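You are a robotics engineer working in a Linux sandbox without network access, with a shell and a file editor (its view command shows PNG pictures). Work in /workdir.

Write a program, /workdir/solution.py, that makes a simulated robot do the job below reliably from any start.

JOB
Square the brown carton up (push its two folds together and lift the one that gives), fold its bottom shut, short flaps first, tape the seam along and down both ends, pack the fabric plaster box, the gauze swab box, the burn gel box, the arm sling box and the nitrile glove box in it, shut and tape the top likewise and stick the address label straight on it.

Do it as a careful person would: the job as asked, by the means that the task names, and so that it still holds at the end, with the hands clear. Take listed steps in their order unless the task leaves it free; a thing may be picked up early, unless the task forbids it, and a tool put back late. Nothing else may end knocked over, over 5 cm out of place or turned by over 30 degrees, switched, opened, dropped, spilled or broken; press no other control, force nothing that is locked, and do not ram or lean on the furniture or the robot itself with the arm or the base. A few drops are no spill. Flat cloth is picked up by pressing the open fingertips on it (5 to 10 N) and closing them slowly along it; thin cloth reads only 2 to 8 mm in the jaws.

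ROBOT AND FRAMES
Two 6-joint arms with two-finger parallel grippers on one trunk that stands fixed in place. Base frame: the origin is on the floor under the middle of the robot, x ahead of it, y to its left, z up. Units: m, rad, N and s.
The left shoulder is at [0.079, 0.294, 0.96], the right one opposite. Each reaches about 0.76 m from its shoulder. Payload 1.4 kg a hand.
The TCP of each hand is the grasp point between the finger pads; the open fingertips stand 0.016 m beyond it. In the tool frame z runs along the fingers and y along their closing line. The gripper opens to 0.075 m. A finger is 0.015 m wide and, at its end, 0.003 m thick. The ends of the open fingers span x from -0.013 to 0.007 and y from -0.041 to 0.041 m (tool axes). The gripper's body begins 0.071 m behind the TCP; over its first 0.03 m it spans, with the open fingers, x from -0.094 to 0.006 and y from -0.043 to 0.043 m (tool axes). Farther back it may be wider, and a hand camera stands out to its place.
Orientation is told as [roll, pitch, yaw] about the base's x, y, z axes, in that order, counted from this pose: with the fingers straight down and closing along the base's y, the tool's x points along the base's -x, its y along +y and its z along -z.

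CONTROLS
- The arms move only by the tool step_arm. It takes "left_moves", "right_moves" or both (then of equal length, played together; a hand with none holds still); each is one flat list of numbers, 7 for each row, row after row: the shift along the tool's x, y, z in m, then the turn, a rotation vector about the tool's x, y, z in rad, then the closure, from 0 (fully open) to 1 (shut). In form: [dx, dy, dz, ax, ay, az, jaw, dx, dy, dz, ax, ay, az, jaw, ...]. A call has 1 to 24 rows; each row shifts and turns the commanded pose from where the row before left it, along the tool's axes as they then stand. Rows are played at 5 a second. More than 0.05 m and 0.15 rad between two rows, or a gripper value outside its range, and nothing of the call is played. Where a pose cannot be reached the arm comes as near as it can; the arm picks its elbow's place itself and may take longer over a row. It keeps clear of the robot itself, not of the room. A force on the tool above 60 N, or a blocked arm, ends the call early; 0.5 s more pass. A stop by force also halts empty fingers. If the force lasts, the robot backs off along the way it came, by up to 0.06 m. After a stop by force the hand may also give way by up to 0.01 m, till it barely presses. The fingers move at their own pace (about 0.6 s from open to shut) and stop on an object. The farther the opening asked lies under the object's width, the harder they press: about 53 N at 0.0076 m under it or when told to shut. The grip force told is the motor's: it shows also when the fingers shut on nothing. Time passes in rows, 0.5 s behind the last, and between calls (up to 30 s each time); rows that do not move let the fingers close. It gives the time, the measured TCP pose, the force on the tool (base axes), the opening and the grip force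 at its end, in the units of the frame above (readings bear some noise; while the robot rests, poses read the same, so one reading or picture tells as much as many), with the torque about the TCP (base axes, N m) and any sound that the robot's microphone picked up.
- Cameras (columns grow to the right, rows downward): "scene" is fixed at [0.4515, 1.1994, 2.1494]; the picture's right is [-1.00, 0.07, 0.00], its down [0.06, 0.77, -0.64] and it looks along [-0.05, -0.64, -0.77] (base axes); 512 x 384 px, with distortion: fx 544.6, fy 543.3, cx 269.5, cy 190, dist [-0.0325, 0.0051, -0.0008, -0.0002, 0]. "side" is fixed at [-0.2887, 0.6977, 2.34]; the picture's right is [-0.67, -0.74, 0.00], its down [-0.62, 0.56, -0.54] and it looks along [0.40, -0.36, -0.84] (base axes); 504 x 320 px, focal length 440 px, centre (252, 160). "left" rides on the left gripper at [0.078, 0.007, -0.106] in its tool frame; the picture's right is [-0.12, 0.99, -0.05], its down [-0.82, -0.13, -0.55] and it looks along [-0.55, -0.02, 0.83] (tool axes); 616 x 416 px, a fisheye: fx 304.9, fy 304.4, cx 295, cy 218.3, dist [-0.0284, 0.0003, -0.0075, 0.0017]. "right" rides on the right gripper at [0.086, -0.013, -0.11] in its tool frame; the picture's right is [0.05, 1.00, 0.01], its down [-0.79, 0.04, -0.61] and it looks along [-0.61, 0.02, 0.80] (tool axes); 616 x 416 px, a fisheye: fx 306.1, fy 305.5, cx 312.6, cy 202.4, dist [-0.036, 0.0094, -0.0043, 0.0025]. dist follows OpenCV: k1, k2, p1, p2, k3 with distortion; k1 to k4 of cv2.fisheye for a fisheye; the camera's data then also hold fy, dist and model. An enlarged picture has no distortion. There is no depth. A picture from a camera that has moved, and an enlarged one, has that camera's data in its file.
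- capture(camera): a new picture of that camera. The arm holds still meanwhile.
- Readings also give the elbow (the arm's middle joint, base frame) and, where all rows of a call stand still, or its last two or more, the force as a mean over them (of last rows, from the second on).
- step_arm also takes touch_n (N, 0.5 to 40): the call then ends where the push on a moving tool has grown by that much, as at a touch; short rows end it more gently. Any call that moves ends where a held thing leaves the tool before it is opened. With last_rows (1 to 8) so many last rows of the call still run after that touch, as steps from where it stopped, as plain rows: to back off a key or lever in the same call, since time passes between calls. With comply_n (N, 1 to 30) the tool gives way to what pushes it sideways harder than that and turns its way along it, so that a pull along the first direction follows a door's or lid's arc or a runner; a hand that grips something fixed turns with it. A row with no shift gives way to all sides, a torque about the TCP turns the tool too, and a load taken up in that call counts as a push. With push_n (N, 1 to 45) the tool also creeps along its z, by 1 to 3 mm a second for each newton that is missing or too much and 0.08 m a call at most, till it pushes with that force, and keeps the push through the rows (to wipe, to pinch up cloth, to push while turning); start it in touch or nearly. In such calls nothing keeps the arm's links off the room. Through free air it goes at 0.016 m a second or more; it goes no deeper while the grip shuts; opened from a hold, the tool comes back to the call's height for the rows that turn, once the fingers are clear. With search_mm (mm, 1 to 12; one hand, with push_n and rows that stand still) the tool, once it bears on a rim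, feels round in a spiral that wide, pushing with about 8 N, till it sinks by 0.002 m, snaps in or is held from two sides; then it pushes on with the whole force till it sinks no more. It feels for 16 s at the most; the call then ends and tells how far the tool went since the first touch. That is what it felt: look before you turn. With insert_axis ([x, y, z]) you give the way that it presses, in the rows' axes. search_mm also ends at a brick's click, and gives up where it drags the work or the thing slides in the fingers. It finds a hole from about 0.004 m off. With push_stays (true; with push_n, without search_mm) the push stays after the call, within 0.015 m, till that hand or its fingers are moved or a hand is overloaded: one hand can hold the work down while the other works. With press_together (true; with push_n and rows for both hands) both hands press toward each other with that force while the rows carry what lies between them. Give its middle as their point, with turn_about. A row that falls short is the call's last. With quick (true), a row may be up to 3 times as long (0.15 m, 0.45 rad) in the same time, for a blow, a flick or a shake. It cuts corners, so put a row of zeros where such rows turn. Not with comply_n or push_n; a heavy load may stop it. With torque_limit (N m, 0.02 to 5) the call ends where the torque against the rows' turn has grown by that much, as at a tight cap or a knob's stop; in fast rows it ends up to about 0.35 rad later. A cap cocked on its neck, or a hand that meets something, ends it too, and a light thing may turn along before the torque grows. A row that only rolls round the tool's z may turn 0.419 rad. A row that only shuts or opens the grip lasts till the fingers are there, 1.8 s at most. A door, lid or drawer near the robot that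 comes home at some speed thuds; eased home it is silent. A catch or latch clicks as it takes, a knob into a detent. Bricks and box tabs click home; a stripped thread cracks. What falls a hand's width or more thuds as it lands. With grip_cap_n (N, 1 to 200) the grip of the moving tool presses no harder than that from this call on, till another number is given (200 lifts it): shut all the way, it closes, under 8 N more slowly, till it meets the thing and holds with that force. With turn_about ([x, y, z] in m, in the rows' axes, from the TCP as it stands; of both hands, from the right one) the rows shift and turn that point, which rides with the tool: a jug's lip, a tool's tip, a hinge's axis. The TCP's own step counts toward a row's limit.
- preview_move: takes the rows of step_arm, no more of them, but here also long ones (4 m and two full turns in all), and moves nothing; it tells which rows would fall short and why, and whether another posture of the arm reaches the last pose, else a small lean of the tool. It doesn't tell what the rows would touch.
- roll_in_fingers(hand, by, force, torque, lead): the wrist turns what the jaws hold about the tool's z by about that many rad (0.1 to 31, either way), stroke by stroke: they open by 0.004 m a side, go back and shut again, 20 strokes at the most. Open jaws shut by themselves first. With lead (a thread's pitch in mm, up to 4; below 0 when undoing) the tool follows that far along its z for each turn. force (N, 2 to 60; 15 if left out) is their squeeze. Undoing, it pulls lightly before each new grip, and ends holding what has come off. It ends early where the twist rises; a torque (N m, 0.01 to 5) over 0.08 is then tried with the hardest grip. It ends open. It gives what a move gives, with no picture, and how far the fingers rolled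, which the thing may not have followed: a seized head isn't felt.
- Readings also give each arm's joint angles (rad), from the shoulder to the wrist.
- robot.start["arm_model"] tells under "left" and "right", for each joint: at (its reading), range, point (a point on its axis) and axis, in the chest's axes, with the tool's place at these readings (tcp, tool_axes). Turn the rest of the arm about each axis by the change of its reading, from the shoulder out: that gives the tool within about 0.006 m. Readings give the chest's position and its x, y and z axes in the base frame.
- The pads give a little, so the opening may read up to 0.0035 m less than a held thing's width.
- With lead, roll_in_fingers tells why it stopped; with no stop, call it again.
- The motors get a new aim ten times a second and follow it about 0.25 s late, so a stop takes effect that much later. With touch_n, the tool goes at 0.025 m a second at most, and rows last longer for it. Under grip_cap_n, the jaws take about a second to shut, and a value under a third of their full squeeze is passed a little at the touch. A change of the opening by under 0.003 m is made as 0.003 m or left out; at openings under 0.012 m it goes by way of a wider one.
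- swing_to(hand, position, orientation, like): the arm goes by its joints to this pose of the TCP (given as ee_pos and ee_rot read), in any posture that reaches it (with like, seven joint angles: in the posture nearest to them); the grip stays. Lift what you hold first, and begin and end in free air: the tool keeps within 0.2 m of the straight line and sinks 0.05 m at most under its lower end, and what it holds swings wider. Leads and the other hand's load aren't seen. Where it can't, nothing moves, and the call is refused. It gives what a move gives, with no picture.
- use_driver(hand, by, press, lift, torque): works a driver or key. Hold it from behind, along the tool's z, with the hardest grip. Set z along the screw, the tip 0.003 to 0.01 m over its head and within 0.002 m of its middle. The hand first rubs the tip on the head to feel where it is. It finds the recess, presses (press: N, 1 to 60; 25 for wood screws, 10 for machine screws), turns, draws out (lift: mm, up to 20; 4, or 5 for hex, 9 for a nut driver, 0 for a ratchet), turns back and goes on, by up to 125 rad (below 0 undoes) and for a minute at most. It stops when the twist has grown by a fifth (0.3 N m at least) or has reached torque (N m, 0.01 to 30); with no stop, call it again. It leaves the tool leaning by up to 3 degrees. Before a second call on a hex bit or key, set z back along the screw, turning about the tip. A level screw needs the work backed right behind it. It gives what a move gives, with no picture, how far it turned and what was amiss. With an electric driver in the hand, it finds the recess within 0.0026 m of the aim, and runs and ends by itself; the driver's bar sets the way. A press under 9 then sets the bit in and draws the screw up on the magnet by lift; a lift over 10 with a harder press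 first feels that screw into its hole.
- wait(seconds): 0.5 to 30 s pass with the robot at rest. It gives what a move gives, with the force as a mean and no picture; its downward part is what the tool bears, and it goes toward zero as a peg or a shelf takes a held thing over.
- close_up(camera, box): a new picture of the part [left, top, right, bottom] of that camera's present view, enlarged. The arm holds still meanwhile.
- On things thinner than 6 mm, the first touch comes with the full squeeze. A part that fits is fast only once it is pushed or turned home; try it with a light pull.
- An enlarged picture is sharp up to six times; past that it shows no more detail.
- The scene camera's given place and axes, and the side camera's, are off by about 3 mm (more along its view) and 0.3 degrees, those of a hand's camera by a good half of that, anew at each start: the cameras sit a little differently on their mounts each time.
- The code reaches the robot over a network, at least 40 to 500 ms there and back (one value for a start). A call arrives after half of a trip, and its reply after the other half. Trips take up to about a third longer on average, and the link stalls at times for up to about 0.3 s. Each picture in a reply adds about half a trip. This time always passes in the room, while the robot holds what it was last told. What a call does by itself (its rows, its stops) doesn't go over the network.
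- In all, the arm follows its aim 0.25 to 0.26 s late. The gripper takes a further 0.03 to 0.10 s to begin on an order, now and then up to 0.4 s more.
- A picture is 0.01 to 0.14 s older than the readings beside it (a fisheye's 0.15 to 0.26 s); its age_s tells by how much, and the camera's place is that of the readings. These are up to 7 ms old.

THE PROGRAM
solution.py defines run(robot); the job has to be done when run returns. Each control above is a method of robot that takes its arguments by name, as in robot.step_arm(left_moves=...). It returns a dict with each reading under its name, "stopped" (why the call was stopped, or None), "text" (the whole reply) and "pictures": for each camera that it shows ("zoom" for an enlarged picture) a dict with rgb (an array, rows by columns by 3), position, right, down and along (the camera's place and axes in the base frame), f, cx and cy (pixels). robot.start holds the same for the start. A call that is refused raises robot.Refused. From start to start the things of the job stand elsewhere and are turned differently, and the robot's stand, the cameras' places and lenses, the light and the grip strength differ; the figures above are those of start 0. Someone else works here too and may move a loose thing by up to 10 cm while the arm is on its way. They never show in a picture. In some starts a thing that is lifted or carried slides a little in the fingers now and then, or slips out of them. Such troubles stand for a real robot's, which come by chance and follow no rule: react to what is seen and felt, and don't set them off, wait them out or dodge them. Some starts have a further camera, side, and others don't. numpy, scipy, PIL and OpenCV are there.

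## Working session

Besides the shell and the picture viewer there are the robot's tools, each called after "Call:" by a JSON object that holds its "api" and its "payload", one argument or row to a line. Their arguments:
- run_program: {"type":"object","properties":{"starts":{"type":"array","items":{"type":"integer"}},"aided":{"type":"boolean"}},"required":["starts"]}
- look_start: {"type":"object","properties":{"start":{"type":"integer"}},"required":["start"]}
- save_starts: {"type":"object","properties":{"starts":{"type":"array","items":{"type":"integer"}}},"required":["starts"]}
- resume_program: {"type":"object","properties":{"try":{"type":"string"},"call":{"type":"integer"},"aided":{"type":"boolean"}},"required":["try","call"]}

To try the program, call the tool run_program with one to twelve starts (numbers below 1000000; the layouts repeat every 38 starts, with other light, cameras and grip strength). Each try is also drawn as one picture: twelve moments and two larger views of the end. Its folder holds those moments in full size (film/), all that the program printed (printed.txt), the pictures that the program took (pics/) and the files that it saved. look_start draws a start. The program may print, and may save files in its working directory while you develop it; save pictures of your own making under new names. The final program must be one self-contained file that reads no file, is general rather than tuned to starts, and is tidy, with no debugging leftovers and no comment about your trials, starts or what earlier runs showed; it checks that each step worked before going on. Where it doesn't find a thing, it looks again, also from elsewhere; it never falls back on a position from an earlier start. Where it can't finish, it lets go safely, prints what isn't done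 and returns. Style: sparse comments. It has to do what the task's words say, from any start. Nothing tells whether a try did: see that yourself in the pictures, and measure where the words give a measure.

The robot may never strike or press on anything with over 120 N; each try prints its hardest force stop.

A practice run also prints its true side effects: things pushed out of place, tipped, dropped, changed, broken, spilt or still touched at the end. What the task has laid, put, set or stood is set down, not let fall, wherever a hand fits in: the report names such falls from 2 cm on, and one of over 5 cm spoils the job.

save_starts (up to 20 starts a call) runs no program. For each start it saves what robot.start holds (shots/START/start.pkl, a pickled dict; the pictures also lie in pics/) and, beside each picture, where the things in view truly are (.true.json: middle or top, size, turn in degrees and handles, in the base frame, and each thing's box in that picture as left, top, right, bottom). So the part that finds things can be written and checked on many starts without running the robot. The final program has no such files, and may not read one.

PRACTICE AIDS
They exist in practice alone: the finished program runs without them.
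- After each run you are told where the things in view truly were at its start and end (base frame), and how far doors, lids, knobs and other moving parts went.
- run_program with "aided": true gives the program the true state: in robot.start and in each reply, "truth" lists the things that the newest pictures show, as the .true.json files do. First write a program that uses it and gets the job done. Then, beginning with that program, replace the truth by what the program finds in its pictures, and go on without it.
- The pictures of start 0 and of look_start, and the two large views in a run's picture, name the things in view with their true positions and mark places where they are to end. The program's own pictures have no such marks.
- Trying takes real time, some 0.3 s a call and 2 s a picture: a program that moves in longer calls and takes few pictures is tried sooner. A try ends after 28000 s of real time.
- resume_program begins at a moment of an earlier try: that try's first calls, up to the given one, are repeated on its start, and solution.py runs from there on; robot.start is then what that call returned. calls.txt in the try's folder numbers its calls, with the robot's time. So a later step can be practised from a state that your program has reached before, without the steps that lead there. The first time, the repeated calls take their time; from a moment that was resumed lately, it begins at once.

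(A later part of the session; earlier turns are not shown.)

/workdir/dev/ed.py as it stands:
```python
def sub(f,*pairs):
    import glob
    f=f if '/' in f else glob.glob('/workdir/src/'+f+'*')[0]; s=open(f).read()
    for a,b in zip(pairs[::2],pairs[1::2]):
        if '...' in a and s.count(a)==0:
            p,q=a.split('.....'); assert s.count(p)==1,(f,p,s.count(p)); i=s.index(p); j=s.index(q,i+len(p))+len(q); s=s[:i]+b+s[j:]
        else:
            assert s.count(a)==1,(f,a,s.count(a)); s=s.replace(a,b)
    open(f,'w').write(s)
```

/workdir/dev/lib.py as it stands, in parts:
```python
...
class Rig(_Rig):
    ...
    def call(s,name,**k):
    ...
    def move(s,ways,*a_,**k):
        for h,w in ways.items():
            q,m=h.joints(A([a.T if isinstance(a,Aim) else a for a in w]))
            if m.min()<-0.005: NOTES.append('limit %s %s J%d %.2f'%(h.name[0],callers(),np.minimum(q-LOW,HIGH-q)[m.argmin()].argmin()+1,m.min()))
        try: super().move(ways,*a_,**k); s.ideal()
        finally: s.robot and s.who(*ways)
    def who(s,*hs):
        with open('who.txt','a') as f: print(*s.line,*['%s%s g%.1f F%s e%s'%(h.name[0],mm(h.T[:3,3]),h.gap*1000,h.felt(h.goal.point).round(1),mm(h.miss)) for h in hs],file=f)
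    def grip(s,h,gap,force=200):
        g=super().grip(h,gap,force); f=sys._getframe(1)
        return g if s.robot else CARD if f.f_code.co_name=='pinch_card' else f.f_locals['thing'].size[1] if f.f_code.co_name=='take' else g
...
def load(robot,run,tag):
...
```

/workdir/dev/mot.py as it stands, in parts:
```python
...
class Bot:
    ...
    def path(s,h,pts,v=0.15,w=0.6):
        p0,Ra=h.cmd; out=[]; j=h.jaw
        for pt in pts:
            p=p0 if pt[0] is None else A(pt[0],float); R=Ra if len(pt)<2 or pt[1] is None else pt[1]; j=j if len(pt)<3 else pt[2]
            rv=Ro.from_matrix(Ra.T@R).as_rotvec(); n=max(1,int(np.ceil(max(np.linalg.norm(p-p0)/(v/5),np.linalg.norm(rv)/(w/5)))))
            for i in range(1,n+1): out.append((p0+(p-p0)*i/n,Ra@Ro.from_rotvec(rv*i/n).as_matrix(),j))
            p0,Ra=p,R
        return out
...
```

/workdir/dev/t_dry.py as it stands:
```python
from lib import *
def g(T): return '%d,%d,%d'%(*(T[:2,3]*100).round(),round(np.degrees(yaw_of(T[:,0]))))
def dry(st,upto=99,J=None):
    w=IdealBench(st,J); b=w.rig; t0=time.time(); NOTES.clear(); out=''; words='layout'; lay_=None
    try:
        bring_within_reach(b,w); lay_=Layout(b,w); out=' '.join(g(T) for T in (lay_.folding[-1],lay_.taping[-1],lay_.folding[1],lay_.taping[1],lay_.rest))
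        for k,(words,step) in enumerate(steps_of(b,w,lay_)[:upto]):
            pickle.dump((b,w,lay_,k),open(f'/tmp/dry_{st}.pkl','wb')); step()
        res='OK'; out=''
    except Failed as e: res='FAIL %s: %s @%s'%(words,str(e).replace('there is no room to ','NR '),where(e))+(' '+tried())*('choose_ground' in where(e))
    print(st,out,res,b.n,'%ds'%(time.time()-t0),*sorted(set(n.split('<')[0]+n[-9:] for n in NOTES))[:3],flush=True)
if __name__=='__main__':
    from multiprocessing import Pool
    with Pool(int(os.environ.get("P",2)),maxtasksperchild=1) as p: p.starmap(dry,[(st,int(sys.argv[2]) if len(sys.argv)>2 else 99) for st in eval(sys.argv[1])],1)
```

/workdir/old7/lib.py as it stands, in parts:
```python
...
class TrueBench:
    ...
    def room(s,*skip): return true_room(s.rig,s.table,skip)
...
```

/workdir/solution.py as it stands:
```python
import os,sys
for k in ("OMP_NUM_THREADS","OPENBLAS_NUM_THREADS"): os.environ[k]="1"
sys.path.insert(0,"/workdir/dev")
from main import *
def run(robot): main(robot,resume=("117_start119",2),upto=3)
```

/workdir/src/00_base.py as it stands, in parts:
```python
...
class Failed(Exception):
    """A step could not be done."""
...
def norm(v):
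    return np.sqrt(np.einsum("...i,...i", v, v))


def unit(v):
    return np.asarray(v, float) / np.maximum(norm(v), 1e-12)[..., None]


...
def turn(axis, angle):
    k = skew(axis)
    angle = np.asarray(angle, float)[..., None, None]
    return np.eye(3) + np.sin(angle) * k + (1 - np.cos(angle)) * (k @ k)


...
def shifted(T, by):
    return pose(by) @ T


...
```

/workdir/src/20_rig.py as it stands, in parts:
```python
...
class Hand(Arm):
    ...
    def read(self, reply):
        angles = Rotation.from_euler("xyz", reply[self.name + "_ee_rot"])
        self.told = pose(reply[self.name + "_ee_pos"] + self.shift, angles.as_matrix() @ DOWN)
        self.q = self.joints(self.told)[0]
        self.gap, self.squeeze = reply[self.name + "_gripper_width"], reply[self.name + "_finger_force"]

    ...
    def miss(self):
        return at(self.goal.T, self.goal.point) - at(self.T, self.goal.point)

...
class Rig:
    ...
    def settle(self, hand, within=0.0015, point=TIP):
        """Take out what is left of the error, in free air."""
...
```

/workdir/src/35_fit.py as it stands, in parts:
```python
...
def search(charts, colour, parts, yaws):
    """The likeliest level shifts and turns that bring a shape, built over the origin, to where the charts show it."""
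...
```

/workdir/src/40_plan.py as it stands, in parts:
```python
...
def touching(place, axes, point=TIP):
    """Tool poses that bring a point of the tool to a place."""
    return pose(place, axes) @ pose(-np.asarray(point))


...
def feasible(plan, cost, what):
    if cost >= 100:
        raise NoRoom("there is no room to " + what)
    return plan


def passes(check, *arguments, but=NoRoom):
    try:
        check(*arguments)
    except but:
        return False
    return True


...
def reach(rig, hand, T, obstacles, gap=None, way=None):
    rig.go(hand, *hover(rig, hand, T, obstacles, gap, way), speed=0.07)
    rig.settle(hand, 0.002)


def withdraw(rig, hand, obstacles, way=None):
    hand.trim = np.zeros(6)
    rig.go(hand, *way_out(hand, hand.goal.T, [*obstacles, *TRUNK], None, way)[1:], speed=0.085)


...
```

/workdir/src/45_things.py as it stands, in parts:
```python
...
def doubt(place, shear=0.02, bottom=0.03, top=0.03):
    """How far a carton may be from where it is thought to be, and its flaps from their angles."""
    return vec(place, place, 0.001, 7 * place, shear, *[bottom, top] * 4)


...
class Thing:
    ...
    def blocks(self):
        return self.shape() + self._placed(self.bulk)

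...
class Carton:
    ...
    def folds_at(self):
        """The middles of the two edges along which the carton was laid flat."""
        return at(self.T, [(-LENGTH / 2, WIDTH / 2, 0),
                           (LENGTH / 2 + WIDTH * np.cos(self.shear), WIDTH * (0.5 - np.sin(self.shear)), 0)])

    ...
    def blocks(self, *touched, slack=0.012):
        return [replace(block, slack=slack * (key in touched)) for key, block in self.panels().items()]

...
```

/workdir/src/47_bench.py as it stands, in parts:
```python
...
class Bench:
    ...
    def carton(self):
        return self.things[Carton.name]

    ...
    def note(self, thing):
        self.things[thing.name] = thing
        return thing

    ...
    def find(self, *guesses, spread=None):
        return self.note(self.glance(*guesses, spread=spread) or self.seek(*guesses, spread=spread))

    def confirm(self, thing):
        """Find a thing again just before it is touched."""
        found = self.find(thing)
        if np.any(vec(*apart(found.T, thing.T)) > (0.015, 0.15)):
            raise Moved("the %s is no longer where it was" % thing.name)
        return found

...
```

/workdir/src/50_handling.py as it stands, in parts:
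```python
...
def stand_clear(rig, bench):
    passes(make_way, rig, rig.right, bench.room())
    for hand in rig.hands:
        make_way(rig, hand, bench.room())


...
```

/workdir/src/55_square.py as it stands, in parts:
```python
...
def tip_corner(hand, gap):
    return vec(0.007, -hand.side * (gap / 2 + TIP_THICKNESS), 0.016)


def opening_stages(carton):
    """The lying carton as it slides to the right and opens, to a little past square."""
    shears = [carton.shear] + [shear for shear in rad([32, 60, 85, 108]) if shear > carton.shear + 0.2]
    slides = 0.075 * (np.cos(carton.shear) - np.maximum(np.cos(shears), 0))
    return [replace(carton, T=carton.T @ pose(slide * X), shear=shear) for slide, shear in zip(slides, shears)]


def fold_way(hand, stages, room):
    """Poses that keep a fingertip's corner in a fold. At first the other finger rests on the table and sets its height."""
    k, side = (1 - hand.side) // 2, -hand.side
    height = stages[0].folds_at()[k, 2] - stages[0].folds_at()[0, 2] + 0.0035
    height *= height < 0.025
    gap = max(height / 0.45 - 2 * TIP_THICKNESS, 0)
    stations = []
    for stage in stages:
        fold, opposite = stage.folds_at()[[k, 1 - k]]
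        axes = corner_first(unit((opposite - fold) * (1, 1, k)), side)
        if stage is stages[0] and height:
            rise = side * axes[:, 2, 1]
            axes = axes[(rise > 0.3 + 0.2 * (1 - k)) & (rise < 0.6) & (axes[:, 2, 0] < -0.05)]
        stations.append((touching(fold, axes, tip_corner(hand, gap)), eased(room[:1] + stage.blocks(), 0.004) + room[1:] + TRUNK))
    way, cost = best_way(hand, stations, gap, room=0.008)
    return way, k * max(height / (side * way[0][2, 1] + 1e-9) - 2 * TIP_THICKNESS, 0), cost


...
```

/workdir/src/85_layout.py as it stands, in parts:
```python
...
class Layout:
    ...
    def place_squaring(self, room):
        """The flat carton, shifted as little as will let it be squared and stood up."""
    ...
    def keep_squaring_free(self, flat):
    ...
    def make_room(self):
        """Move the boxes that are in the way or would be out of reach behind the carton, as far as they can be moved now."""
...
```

```bash
cd /workdir && grep -n "^STIFFNESS\|^STICTION\|^FLEX" src/*.py; cat > dev/t1.py <<'E'
from lib import *
import glob,re
for d in sorted(glob.glob('/workdir/runs/11[27]_start*')):
    try: b,w,lay=load(None,os.path.basename(d),'2')
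    except Exception as e: continue
    st=opening_stages(w.carton); way,gap,c=fold_way(b.right,st,w.room(Carton))
    L=open(d+'/who.txt').read(); g=float(re.search(r'push_folds:7.* r\[.*?\] g(\S+)',L)[1])
    print(d[-12:],'shear %.2f'%np.degrees(w.carton.shear),'gap asked %.1f got %.1f'%(gap*1e3,g),'height %.1f'%((g+6.4)*way[0][2,1]),'stiction',b.right.stiction[3:],b.left.stiction[3:],'off',b.right.offset[3:])
E
dev/py t1.py
```

```text
src/00_base.py:191:STIFFNESS = vec(80, 80, 80, 10, 10, 10)
src/00_base.py:192:STICTION = vec(0.005, 0.016, 0.014, 0.010, 0.0075, 0.009)
src/00_base.py:193:FLEX = vec(0.001, 0.001, 0.001, 0.011, 0.015, 0.015)
112_start111 shear 2.00 gap asked 14.6 got 15.2 height 9.0 stiction [0.008 0.008 0.007] [0.008 0.006 0.009] off [-0.012 -0.054  0.017]
/112_start78 shear 2.00 gap asked 17.8 got 17.8 height 8.7 stiction [0.009 0.01  0.009] [0.008 0.009 0.008] off [-0.052 -0.047 -0.043]
/112_start80 shear 2.00 gap asked 21.2 got 20.8 height 8.6 stiction [0.007 0.007 0.007] [0.009 0.007 0.007] off [-0.021  0.017 -0.015]
/112_start82 shear 2.00 gap asked 15.8 got 15.8 height 8.7 stiction [0.008 0.009 0.008] [0.008 0.008 0.008] off [ 0.014 -0.019  0.036]
Traceback (most recent call last):
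  File "/workdir/dev/t1.py", line 7, in <module>
    L=open(d+'/who.txt').read(); g=float(re.search(r'push_folds:7.* r\[.*?\] g(\S+)',L)[1])
TypeError: 'NoneType' object is not subscriptable
```

```bash
cd /workdir && cat > dev/x_sq.py <<'E'
from main import *
import inspect
def trial(rig,bench,dr,gl,dl=6):
    left,right=rig.hands
    flat=replace(bench.carton,shear=rad(2)); room=bench.room(Carton); stages=opening_stages(flat)
    along,axes,corners=flat.T[:3,0],{},{}
    beside={h:-0.008*h.side*along for h in rig.hands}
    def aims(push,down=0.0,lift=0.0,up=0.0):
        folds=stages[0].folds_at()+[0*Z,up*Z-up**2/0.77*along]
        return {h:[Aim(touching(f+beside[h]+lift*Z,axes[h],corners[h]),None,push*h.side*unit(folds[1]-folds[0])-down*(f[2]<bench.table+0.025)*Z,corners[h])] for h,f in zip(rig.hands,folds) if h in axes}
    for h in rig.hands:
        way,gap,cost=fold_way(h,stages,room); axes[h]=way[0][:3,:3]
        gap=gl if h is left else gap+dr/way[0][2,1]
        rig.grip(h,0.03); corners[h]=tip_corner(h,rig.grip(h,gap))
        reach(rig,h,aims(0,lift=0.03)[h][0].T,bench.room(),way=Z)
    c=bench.find(flat); stages=opening_stages(replace(c,shear=rad(2)))
    rig.move(aims(0,lift=0.008),speed=0.05)
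    for h in rig.hands: rig.settle(h,0.002)
    rig.move(aims(1,4),speed=0.03)
    for h in rig.hands: beside[h]-=h.miss
    lift=0.0015
    for push in (0,)*6+(3,)*2:
        beside[right]-=0.006*along
        rig.move({left:aims(2.5,6)[left],right:aims(push,push,lift*(not push))[right]},speed=0.02)
        beside[right]-=right.miss@along*along; lift=0.001+right.miss[2]
    def hs(): return ' '.join('%s %.1f/%.1f'%(h.name[0],1e3*(at(h.T,corners[h])[2]-bench.table),1e3*(at(h.T,corners[h]*(1,-1,1))[2]-bench.table)) for h in rig.hands)
    def span(): return norm(at(left.T,corners[left])-at(right.T,corners[right]))
    txt='%d dr%+.1f gl%.0f sh%.0f seat %s'%(rig.n,dr*1e3,gl*1e3,np.degrees(c.shear),hs())
    rig.move(aims(7,3),speed=0.06); s0=span(); txt+=' | 7N '+hs()+' |'
    try:
        for push in (7,9,11,13,15,17,19):
            rig.move(aims(push,0,0.001,0.04),speed=0.06); txt+=' %d:%d'%(push,1e3*(s0-span()))
            if s0-span()>0.008: break
    except Failed as e: txt+=str(e)[40:100]
    print(txt)
    passes(rig.move,aims(3,0,0.001,0.04),speed=0.06,but=Failed); rig.move(aims(3,0,0.001),speed=0.06); rig.move(aims(0,0,0.001),speed=0.06)
    for h in rig.hands: beside[h]-=0.012*h.side*along
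    rig.move(aims(0,0,0.003),speed=0.06); rig.move(aims(0,0,0.03),speed=0.06)
    bench.find(flat,spread=doubt(0.012))
def run(robot):
    b,w,lay=load(robot,'117_start119','2')
    flat=lay.place_squaring(lay.fixed+w.gun.blocks()); lay.keep_squaring_free(flat); lay.make_room()
    for dr,gl in ((0,0),(-.002,0),(.002,0),(0,.003),(-.002,.003),(.004,0),(-.004,0),(.002,.003)): trial(b,w,dr,gl)
E
printf 'import os,sys\nfor k in ("OMP_NUM_THREADS","OPENBLAS_NUM_THREADS"): os.environ[k]="1"\nsys.path.insert(0,"/workdir/dev")\nfrom x_sq import run\n' > solution.py
```

```text
(no output)
```

Call:
{"api": "resume_program", "payload": {
  "try": "117_start119",
  "call": 116,
  "aided": true
}}

```text
start 119: the program crashed; ended at 211 s after 38 calls; force stops 0; side effects: rc carton back is still touched; rc carton is still touched; picture: runs/127_start119/film.png
truly, at the start (base frame, m): brown carton middle [0.34, 0.115, 0.743], turned -87.0 degrees; fabric plaster box middle [0.282, 0.278, 0.753], turned -79.0 degrees; brown carton inside top [0.295, 0.113, 0.82], turned -87.0 degrees; gauze swab box middle [0.27, 0.375, 0.759], turned 160.0 degrees; burn gel box middle [0.428, 0.427, 0.755], turned 177.0 degrees; arm sling box middle [0.329, -0.408, 0.755], turned 79.0 degrees; nitrile glove box middle [0.424, -0.453, 0.756], turned 149.0 degrees; address label middle [0.48, 0.331, 0.816], turned -84.0 degrees; brown carton left wall middle [0.338, 0.15, 0.749], turned to 2.0 degrees (shut 90.0, open 0.0); brown carton left bottom flap middle [0.253, 0.146, 0.749], turned to 0.0 degrees (shut 90.0, open 0.0); red tape gun middle [0.449, -0.278, 0.77], turned 0.0 degrees; brown carton left top flap middle [0.423, 0.154, 0.749], turned to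 0.0 degrees (shut 90.0, open 0.0); brown carton front bottom flap middle [0.251, 0.111, 0.743], turned to 0.0 degrees (shut 90.0, open 0.0); brown carton front top flap middle [0.429, 0.119, 0.743], turned to 0.0 degrees (shut 90.0, open 0.0); label feeder middle [0.515, 0.335, 0.779], turned -84.0 degrees; brown carton back wall middle [0.347, -0.035, 0.752], turned to 178.0 degrees (shut 90.0, open 0.0)
truly, at the end (base frame, m): fabric plaster box middle [0.348, -0.526, 0.753], turned 75.0 degrees; brown carton inside top [0.294, 0.135, 0.836], turned -88.0 degrees; gauze swab box middle [0.27, 0.375, 0.759], turned 160.0 degrees; burn gel box middle [0.428, 0.427, 0.755], turned 177.0 degrees; arm sling box middle [0.329, -0.408, 0.755], turned 79.0 degrees; nitrile glove box middle [0.424, -0.453, 0.756], turned 149.0 degrees; address label middle [0.48, 0.331, 0.816], turned -84.0 degrees; brown carton left wall middle [0.338, 0.166, 0.763], turned to 2.0 degrees (shut 90.0, open 0.0); brown carton right wall middle [0.346, -0.054, 0.78], turned to 2.0 degrees (shut 90.0, open 0.0); brown carton left bottom flap middle [0.254, 0.162, 0.762], turned to 0.0 degrees (shut 90.0, open 0.0); brown carton left top flap middle [0.423, 0.169, 0.764], turned to 0.0 degrees (shut 90.0, open 0.0); brown carton right bottom flap middle [0.261, -0.057, 0.779], turned to -0.0 degrees (shut 90.0, open 0.0); brown carton back wall middle [0.345, -0.018, 0.783], turned to 178.0 degrees (shut 90.0, open 0.0); brown carton right top flap middle [0.431, -0.051, 0.781], turned to -0.0 degrees (shut 90.0, open 0.0); brown carton front bottom flap middle [0.251, 0.127, 0.759], turned to -0.0 degrees (shut 90.0, open 0.0); brown carton front top flap middle [0.429, 0.133, 0.761],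 turned to -0.0 degrees (shut 90.0, open 0.0)
truly, parts that move: brown carton left wall turns from 90 (shut) to 0 (open) degrees: 2 at the start, 2 to 2 on the way, 2 at the end; brown carton left bottom flap turns from 90 (shut) to 0 (open) degrees: 0 at the start, 0 to 0 on the way, 0 at the end; brown carton left top flap turns from 90 (shut) to 0 (open) degrees: 0 at the start, 0 to 0 on the way, 0 at the end; brown carton front bottom flap turns from 90 (shut) to 0 (open) degrees: 0 at the start, 0 to 0 on the way, -0 at the end; brown carton front top flap turns from 90 (shut) to 0 (open) degrees: 0 at the start, 0 to 0 on the way, -0 at the end; brown carton back wall turns from 90 (shut) to 0 (open) degrees: 178 at the start, 178 to 178 on the way, 178 at the end; brown carton right top flap turns from 90 (shut) to 0 (open) degrees: -0 at the start, -0 to -0 on the way, -0 at the end; brown carton right wall turns from 90 (shut) to 0 (open) degrees: 2 at the start, 2 to 2 on the way, 2 at the end
146 dr+0.0 gl0 sh2 seat l 1.9/-1.9 r 6.1/-2.0 | 7N l 0.2/-3.6 r 6.1/-2.6 | 7:-1 9:-2 11:-4 13:-5 15:-7 17:-8 19:-10
Traceback (most recent call last):
  File "/workdir/dev/x_sq.py", line 43, in run
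    for dr,gl in ((0,0),(-.002,0),(.002,0),(0,.003),(-.002,.003),(.004,0),(-.004,0),(.002,.003)): trial(b,w,dr,gl)
                                                                                                  ~~~~~^^^^^^^^^^^
  File "/workdir/dev/x_sq.py", line 36, in trial
    passes(rig.move,aims(3,0,0.001,0.04),speed=0.06,but=Failed); rig.move(aims(3,0,0.001),speed=0.06); rig.move(aims(0,0,0.001),speed=0.06)
    ~~~~~~^^^^^^^^^^^^^^^^^^^^^^^^^^^^^^^^^^^^^^^^^^^^^^^^^^^^^
TypeError: passes() got an unexpected keyword argument 'speed'
```

```bash
cd /workdir && sed -i 's/aims(3,0,0.001,0.04),speed=0.06,but=Failed)/aims(3,0,0.001,0.04),0.06,but=Failed)/; s/if s0-span()>0.008: break/if s0-span()>0.004: break/' dev/x_sq.py
```

```text
(no output)
```

Call:
{"api": "resume_program", "payload": {
  "try": "117_start119",
  "call": 116
}}

```text
start 119: the program ran to its end; ended at 493 s after 303 calls; force stops 0; side effects: none; picture: runs/128_start119/film.png
truly, at the start (base frame, m): brown carton middle [0.34, 0.115, 0.743], turned -87.0 degrees; fabric plaster box middle [0.282, 0.278, 0.753], turned -79.0 degrees; brown carton inside top [0.295, 0.113, 0.82], turned -87.0 degrees; gauze swab box middle [0.27, 0.375, 0.759], turned 160.0 degrees; burn gel box middle [0.428, 0.427, 0.755], turned 177.0 degrees; arm sling box middle [0.329, -0.408, 0.755], turned 79.0 degrees; nitrile glove box middle [0.424, -0.453, 0.756], turned 149.0 degrees; address label middle [0.48, 0.331, 0.816], turned -84.0 degrees; brown carton left wall middle [0.338, 0.15, 0.749], turned to 2.0 degrees (shut 90.0, open 0.0); brown carton left bottom flap middle [0.253, 0.146, 0.749], turned to 0.0 degrees (shut 90.0, open 0.0); red tape gun middle [0.449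, -0.278, 0.77], turned 0.0 degrees; brown carton left top flap middle [0.423, 0.154, 0.749], turned to 0.0 degrees (shut 90.0, open 0.0); brown carton front bottom flap middle [0.251, 0.111, 0.743], turned to 0.0 degrees (shut 90.0, open 0.0); brown carton front top flap middle [0.429, 0.119, 0.743], turned to 0.0 degrees (shut 90.0, open 0.0); label feeder middle [0.515, 0.335, 0.779], turned -84.0 degrees; brown carton back wall middle [0.347, -0.035, 0.752], turned to 178.0 degrees (shut 90.0, open 0.0)
truly, at the end (base frame, m): fabric plaster box middle [0.348, -0.526, 0.753], turned 75.0 degrees; brown carton inside top [0.286, 0.182, 0.82], turned -90.0 degrees; gauze swab box middle [0.27, 0.375, 0.759], turned 160.0 degrees; burn gel box middle [0.428, 0.427, 0.755], turned 177.0 degrees; arm sling box middle [0.329, -0.408, 0.755], turned 79.0 degrees; nitrile glove box middle [0.424, -0.453, 0.756], turned 149.0 degrees; address label middle [0.48, 0.331, 0.816], turned -84.0 degrees; brown carton left wall middle [0.33, 0.218, 0.753], turned to 4.5 degrees (shut 90.0, open 0.0); brown carton right wall middle [0.331, -0.002, 0.749], turned to 4.5 degrees (shut 90.0, open 0.0); brown carton left bottom flap middle [0.245, 0.218, 0.753], turned to 0.0 degrees (shut 90.0, open 0.0); brown carton left top flap middle [0.415, 0.218, 0.753], turned to 0.0 degrees (shut 90.0, open 0.0); brown carton right bottom flap middle [0.246, -0.003, 0.749], turned to -0.1 degrees (shut 90.0, open 0.0); brown carton right top flap middle [0.416, -0.002, 0.749], turned to -0.1 degrees (shut 90.0, open 0.0); brown carton back wall middle [0.331, 0.033, 0.759], turned to 175.5 degrees (shut 90.0, open 0.0); brown carton front bottom flap middle [0.242, 0.182, 0.743], turned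 to 0.1 degrees (shut 90.0, open 0.0); brown carton front top flap middle [0.419, 0.183, 0.743], turned to 0.1 degrees (shut 90.0, open 0.0)
truly, parts that move: brown carton left wall turns from 90 (shut) to 0 (open) degrees: 2 at the start, 2 to 26.3 on the way, 4.5 at the end; brown carton left bottom flap turns from 90 (shut) to 0 (open) degrees: 0 at the start, 0 to 0 on the way, 0 at the end; brown carton left top flap turns from 90 (shut) to 0 (open) degrees: 0 at the start, 0 to 0 on the way, 0 at the end; brown carton front bottom flap turns from 90 (shut) to 0 (open) degrees: 0 at the start, 0 to 0.2 on the way, 0.1 at the end; brown carton front top flap turns from 90 (shut) to 0 (open) degrees: 0 at the start, 0 to 0.2 on the way, 0.1 at the end; brown carton back wall turns from 90 (shut) to 0 (open) degrees: 178 at the start, 153.7 to 178 on the way, 175.5 at the end; brown carton right top flap turns from 90 (shut) to 0 (open) degrees: -0 at the start, -0.1 to -0 on the way, -0.1 at the end; brown carton right wall turns from 90 (shut) to 0 (open) degrees: 2 at the start, 2 to 26.3 on the way, 4.5 at the end
144 dr+0.0 gl0 sh2 seat l 2.1/-1.8 r 5.9/-2.3 | 7N l 0.7/-3.2 r 7.8/-1.3 | 7:-1 9:-2 11:-3 13:1 15:0 17:0 19:0
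190 dr-2.0 gl0 sh3 seat l 2.0/-1.9 r 4.4/-2.1 | 7N l 0.7/-3.2 r 7.7/0.4 | 7:4
224 dr+2.0 gl0 sh4 seat l 1.9/-1.9 r 8.8/-2.0 | 7N l 0.3/-3.5 r 9.0/-2.5 | 7:5
260 dr+0.0 gl3 sh4 seat l 3.8/-1.2 r 6.6/-1.6 | 7N l 2.3/-2.7 r 9.7/0.8 | 7:5
299 dr-2.0 gl3 sh5 seat l 3.9/-1.1 r 4.6/-1.7 | 7N l 2.4/-2.6 r 5.6/-1.3 |
336 dr+4.0 gl0 sh7 seat l 2.1/-1.7 r 10.1/-2.0 | 7N l 0.3/-3.5 r 9.8/-2.8 | 7:6
373 dr-4.0 gl0 sh5 seat l 1.8/-2.0 r 3.5/-1.1 | 7N l 0.9/-3.0 r 5.2/0.3 | 7:5
410 dr+2.0 gl3 sh6 seat l 4.2/-0.8 r 8.9/-1.3 | 7N l 4.4/-0.7 r 9.1/-1.5 | 7:12
```

```bash
cd /workdir && dev/who 126_start119 196 216 150; echo; dev/who 126_start119 243 260 150
```

```text
196 push_folds:65 l[375 273 763] g0.0 F[1.3 -1.1 -1.8] e[0 0 0]
197 push_folds:66 l[369 271 755] g0.0 F[0.6 -0.5 0.8] e[6 2 1] r[294 -110 819] g0.0 F[-0.1 -0.8 0.9] e[-4 -3 -3]
198 push_folds:73 l[369 272 755] g0.0 F[2.1 1.4 4.2] e[-1 -1 -1] r[292 -106 813] g0.0 F[0.3 1. -1.7] e[0 -1 0]
199 push_folds:73 l[369 272 755] g0.0 F[2. 1.5 4.3] e[-1 -1 -1] r[295 -100 813] g0.0 F[0.2 0.5 -1.7] e[-1 0 0]
200 push_folds:73 l[369 272 755] g0.0 F[2. 1.5 4.3] e[-1 -1 -1] r[296 -95 813] g0.0 F[0.1 0.3 -1.6] e[0 1 0]
201 push_folds:73 l[369 272 755] g0.0 F[2. 1.5 4.3] e[-1 -1 -1] r[295 -95 811] g0.0 F[0. -0.7 -0.6] e[2 6 2]
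202 push_folds:73 l[369 272 755] g0.0 F[2. 1.5 4.3] e[-1 -1 -1] r[295 -95 812] g0.0 F[0.1 -0.4 -1.3] e[2 5 2]
203 push_folds:73 l[369 272 755] g0.0 F[2. 1.5 4.3] e[-1 -1 -1] r[295 -94 814] g0.0 F[-0.2 -0.6 -1.3] e[2 5 1]
204 push_folds:73 l[369 272 755] g0.0 F[2. 1.5 4.3] e[-1 -1 -1] r[295 -94 814] g0.0 F[-0.3 -0.7 -1.5] e[2 6 1]
205 push_folds:73 l[369 272 755] g0.0 F[2. 1.5 4.3] e[-1 -1 -1] r[295 -94 814] g0.0 F[-0.3 -0.9 -1.2] e[2 6 0]
206 push_folds:79 l[368 277 751] g0.0 F[6.7 12.2 -4.9] e[0 -7 4] r[293 -98 816] g0.0 F[-4.1 -15.3 3.5] e[2 4 -4]
207 push_folds:79 l[353 231 763] g0.0 F[-0.7 2.1 -0.3] e[9 11 -4] r[309 -52 896] g0.0 F[0. -0.1 -2.1] e[-6 -12 -4]
208 push_folds:79 l[357 214 760] g0.0 F[0.3 2.4 -1.4] e[-1 0 -3] r[312 -32 911] g0.0 F[-0.2 -1.4 0. ] e[-1 -1 0]
209 push_folds:79 l[355 210 754] g0.0 F[0.4 1.6 -1.8] e[0 -1 -1] r[324 19 904] g0.0 F[-0.2 -0.9 -0.3] e[0 0 1]
210 push_folds:93 r[322 25 883] g0.0 F[-0. 0. -1.5] e[6 11 14]
211 push_folds:94 l[360 212 753] g0.0 F[0.2 0.1 -0.1] e[-4 -3 0]
212 withdraw:187 l[365 324 800] g0.0 F[-1.3 1.1 0.5] e[0 -2 -1]
213 push_folds:96 r[334 69 851] g0.0 F[0.1 0.1 -0.5] e[5 11 13]
214 wait push_folds:97 
215 push_folds:98 r[313 -26 917] g0.0 F[-0.1 -0.1 0.1] e[-1 -1 -3]
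216 withdraw:187 r[311 -42 949] g0.0 F[0.2 0.6 -0.7] e[0 -1 0]

243 push_folds:73 l[377 274 755] g0.0 F[1.7 1.5 3.5] e[-1 -1 0] r[301 -12 903] g0.0 F[-3.3 -2.8 -0.1] e[-1 4 -7]
244 push_folds:73 l[377 274 755] g0.0 F[1.9 1.3 3. ] e[-1 -1 0] r[302 -9 896] g0.0 F[-3.3 -2.8 0. ] e[-2 4 -8]
245 push_folds:73 l[377 274 755] g0.0 F[1.9 1.3 3. ] e[-1 -1 0] r[302 -8 895] g0.0 F[-3.1 -2.7 0.1] e[-1 5 -7]
246 push_folds:73 l[377 274 755] g0.0 F[1.9 1.3 3. ] e[-1 -1 0] r[304 -7 895] g0.0 F[-2.5 -2.7 -0.3] e[-3 6 -7]
247 push_folds:73 l[377 274 755] g0.0 F[1.9 1.3 3. ] e[-1 -1 0] r[305 -6 895] g0.0 F[-2.8 -3. 0.2] e[-3 7 -7]
248 push_folds:73 l[377 274 755] g0.0 F[1.9 1.3 3. ] e[-1 -1 0] r[304 -6 896] g0.0 F[-3.6 -3.4 0.5] e[-2 7 -7]
249 push_folds:73 l[377 274 755] g0.0 F[1.9 1.3 3. ] e[-1 -1 0] r[305 -5 897] g0.0 F[-3.7 -3.6 0.5] e[-3 6 -8]
250 push_folds:73 l[377 274 755] g0.0 F[1.9 1.3 3. ] e[-1 -1 0] r[306 -3 896] g0.0 F[-3.8 -3.7 0.9] e[-4 5 -9]
251 push_folds:79 l[368 264 755] g0.0 F[2.2 -0.3 -2.2] e[9 10 0] r[300 2 904] g0.0 F[-3.8 -4.2 0. ] e[2 -4 -10]
252 push_folds:79 l[365 251 761] g0.0 F[-0.2 0.5 -0.6] e[8 10 -6] r[302 17 916] g0.0 F[-3.5 -3.2 0.7] e[4 -4 -7]
253 push_folds:79 l[366 247 761] g0.0 F[0.7 -0.1 0.6] e[3 9 -8] r[318 64 906] g0.0 F[-1.9 -2.2 0.4] e[3 0 -4]
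254 push_folds:93 r[325 77 904] g0.0 F[-3.5 -3.7 4.3] e[1 4 -9]
255 push_folds:94 l[371 253 756] g0.0 F[0.9 -1. 0.6] e[-2 2 -3]
256 withdraw:187 l[386 391 800] g0.0 F[-0.2 0. -0.4] e[1 0 1]
257 push_folds:96 r[341 126 873] g0.0 F[0.2 -0.6 3.6] e[-3 -2 -11]
258 wait push_folds:97 
259 push_folds:98 r[309 15 921] g0.0 F[-2.4 -2.3 -0.7] e[-2 4 -12]
260 withdraw:187 r[321 -22 972] g0.0 F[-4.8 -3.5 0.8] e[0 4 -10]
```

```bash
cd /workdir && cat > dev/t3.py <<'E'
from ed import sub
sub('55','def fold_way(hand, stages, room):','def fold_way(hand, stages, room, higher=0.0):',
'''[0, 2] + 0.0035
''','''[0, 2] + 0.0035 + k * (0.0013 + higher)
''',
'def push_folds(rig, bench, force, seconds):.....spread=doubt(0.012, 0.12))\n','''class Squeeze:
    """Both hands at the lying carton's two folds, the right one by so much higher than usual."""

    def __init__(self, rig, bench, higher):
        self.rig, self.bench, self.stages = rig, bench, opening_stages(bench.carton)
        self.along, self.axes, self.corners = bench.carton.T[:3, 0], {}, {}
        self.beside = {hand: -0.008 * hand.side * self.along for hand in rig.hands}
        for hand in rig.hands:
            way, gap, cost = fold_way(hand, self.stages, bench.room(Carton), higher)
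            self.axes[hand] = [T[:3, :3] for T in feasible(way, cost, "push the carton's folds")]
            self.corners[hand] = tip_corner(hand, rig.grip(hand, gap))
            reach(rig, hand, self.aim(hand, 0, 0, lift=0.03).T, bench.room(), way=Z)
        self.stages = opening_stages(bench.confirm(bench.carton))
        self.is_flat = self.stages[0].folds_at()[1, 2] < bench.table + 0.025

    def aim(self, hand, n, push, down=0.0, lift=0.0):
        fold, opposite = self.stages[n].folds_at()[::hand.side]
        return Aim(touching(fold + self.beside[hand] + lift * Z, self.axes[hand][n], self.corners[hand]), None,
                   push * unit(opposite - fold) - down * (fold[2] < self.bench.table + 0.025) * Z, self.corners[hand])

    def move(self, *how, speed=0.06):
        """Returns how much nearer each other the fingertips are than they should be."""
        self.rig.move({hand: [self.aim(hand, *how)] for hand in self.rig.hands}, speed)
        return (self.rig.right.miss - self.rig.left.miss) @ self.along

    def meet(self):
        """Plant the left hand and close in with the right one. That skims the table, since a fingertip jams when pushed along it."""
        left, right = self.rig.hands
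        self.move(0, 0, 0, 0.008)
        for hand in self.rig.hands:
            self.rig.settle(hand, 0.002)
        self.move(0, 1, 4, speed=0.03)
        self.beside[left] -= left.miss
        self.beside[right] -= right.miss if self.is_flat else 0.005 * Z
        lift = 0.0015
        for push in (0,) * 6 + (3 * self.is_flat,) * 2:
            self.beside[right] -= 0.006 * self.along
            self.rig.move({left: [self.aim(left, 0, 2.5, 6)], right: [self.aim(right, 0, push, push, lift * (not push))]}, 0.02)
            self.beside[right] -= right.miss @ self.along * self.along
            lift = 0.001 + right.miss[2]

    def open(self):
        """Push the folds together, lifting the right one. Tells whether the carton gave; if not, it is laid down again."""
        for n, stage in enumerate(self.stages):
            lever = LENGTH * WIDTH * np.sin(stage.shear) / norm(np.subtract(*stage.folds_at()))
            for push in (14, 17, 20) if stage.shear < rad(40) else vec(1, 2, 3) * CREASE / lever:
                ahead = self.move(n, push, 2 * (n == 0), 0.003 * (n > 0)) + 0.0004 * push
                if ahead > (0.075 if n or not self.is_flat else 0.026):
                    raise Failed("a finger slipped off a fold")
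                if ahead > (-0.006 if n == 1 and self.is_flat else -0.025):
                    break
            else:
                self.move(0, 5, 0, 0.003)
                self.move(0, 0, 0, 0.003)
                return False
            for hand in self.rig.hands:
                self.beside[hand] = self.beside[hand] * (1, 1, 0) - max(self.rig.left.miss @ self.along - 0.005, 0) * self.along
        return True

    def overbend(self, seconds):
        """Hold the carton bent far past square for a while, since it springs back."""
        rig, along, (left, right) = self.rig, self.along, self.rig.hands
        last = replace(self.stages[-1], T=shifted(self.stages[-1].T, self.beside[left] @ along * along))
        corner, hinge = self.corners[right], at(last.T, (LENGTH / 2, WIDTH / 2, 0))
        arm = at(right.goal.T, corner) - hinge

        def bent(shear, down):
            place = hinge + turn(last.T[:3, 2], last.shear - rad(shear)) @ arm
            return Aim(touching(place, self.axes[right][-1], corner), None, -down * (Z + 0.2 * along), corner)

        self.bench.note(replace(last, shear=rad(88)))
        rig.go(right, bent(115, 5), speed=0.04)
        rig.go(left, left.goal.T)
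        withdraw(rig, left, self.bench.room(Carton) + replace(last, shear=rad(135)).blocks(), way=0.3 * Z - along)
        rig.go(right, bent(125, 4), bent(136, 5), speed=0.04)
        rig.call("wait", seconds=seconds)
        rig.go(right, bent(120, 1.5), bent(105, 1), bent(90, 0), speed=0.04)


def push_folds(rig, bench, higher, seconds):
    squeeze = Squeeze(rig, bench, higher)
    squeeze.meet()
    if squeeze.open():
        squeeze.overbend(seconds)
    for hand in rig.hands:
        withdraw(rig, hand, bench.room(), way=Z - hand.side * squeeze.along)
    stand_clear(rig, bench)
    bench.find(bench.carton, *squeeze.stages[-3::-1], spread=doubt(0.012, 0.12))
''',
'''    force, seconds = 14.0, 14.....    raise Failed("the carton does not stay square")''','''    """The flat carton gives only where a fingertip meets its fold within a millimetre or two."""
    for higher in (0, 0.0017, -0.0015, 0.0008, -0.0025, 0.003):
        if bench.carton.shear < rad(82):
            push_folds(rig, bench, higher, 12 if bench.carton.shear < rad(68) else 20)
    if bench.carton.shear < rad(82):
        raise Failed("the carton does not stay square")''')
E
dev/py t3.py; sed -n '/^def travel/,$p' src/40_plan.py; dev/sol 'resume=("117_start119",2),upto=3'
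```

```text
def travel(rig, hand, T, obstacles, gap=None):
    """Take a hand through free air to a pose."""
    if gap is not None and abs(gap - hand.goal.gap) > 0.002:
        rig.grip(hand, gap)
    obstacles = [*obstacles, *TRUNK, rig.other(hand).obstacle()]
    for room in (0.025, 0.04, 0.05):
        way = route(hand, np.clip(hand.joints(hand.goal.T)[0], LOW, HIGH), hand.joints(T)[0], obstacles, room)
        if way is None:
            break
        hand.trim = np.zeros(6)
        if hand.adrift:
            rig.swing(hand, hand.goal.T)
        try:
            rig.go(hand, *hand.tool(way[:0:-3][::-1]), speed=0.15 if hand.thing else 0.22, spin=0.7)
        except Balked:
            continue
        if hand.adrift:
            rig.swing(hand, T)
        return
    raise NoRoom("the %s arm finds no free way" % hand.name)


def way_out(hand, T, obstacles, gap=None, way=None, room=0.028):
    """Poses that lead from this one into free air, about backwards or about in a given direction."""
    leans = np.array([(0, 0, 1)] + [(r * np.cos(a), r * np.sin(a), 1) for r in (0.35, 0.9) for a in np.arange(8) * np.pi / 4])
    steps = 0.012 * leans @ aim(-T[:3, 2] if way is None else way, vec(0.31, 0.47, 0.83)).T
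    poses, clear = [T], [-1.0]
    while clear[-1] < room and len(poses) < 20:
        wanted = shifted(poses[-1], steps)
        q = hand.joints(wanted)[0].clip(LOW + 0.04, HIGH - 0.04)
        free = hand.clearance(q, obstacles, gap, room)
        k = np.argmax(free - 0.004 * norm(leans[:, :2]) - 3 * norm((hand.tool(q) - wanted)[:, :3, 3]))
        poses.append(hand.tool(q[k]))
        clear.append(free[k])
    return poses[:np.argmax(clear) + 1]


def hover(rig, hand, T, obstacles, gap=None, way=None):
    """Travel to where the way out of a pose ends. Returns the way in."""
    poses = way_out(hand, T, [*obstacles, *TRUNK], gap, way)
    travel(rig, hand, poses[-1], obstacles, gap)
    return poses[-2::-1]


def reach(rig, hand, T, obstacles, gap=None, way=None):
    rig.go(hand, *hover(rig, hand, T, obstacles, gap, way), speed=0.07)
    rig.settle(hand, 0.002)


def withdraw(rig, hand, obstacles, way=None):
    hand.trim = np.zeros(6)
    rig.go(hand, *way_out(hand, hand.goal.T, [*obstacles, *TRUNK], None, way)[1:], speed=0.085)


def make_way(rig, hand, obstacles):
    if norm((hand.goal.T - hand.park)[:3, 3]) > 0.01:
        travel(rig, hand, hand.park, obstacles)
import ok
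```

```bash
cd /workdir && grep -h DONE runs/117_*/printed.txt; free -m; dev/py t_dry.py '[5,30]' 5; dev/sol ''
```

```text
DONE 1045 calls 2229 s 347 MB
DONE 921 calls 1964 s 344 MB
DONE 888 calls 2255 s 334 MB
DONE 1196 calls 2932 s 340 MB
DONE 997 calls 2129 s 342 MB
               total        used        free      shared  buff/cache   available
Mem:            3984         364        3487          13         383        3619
Swap:              0           0           0
30  OK 69 26s
5  OK 106 36s
import ok
```

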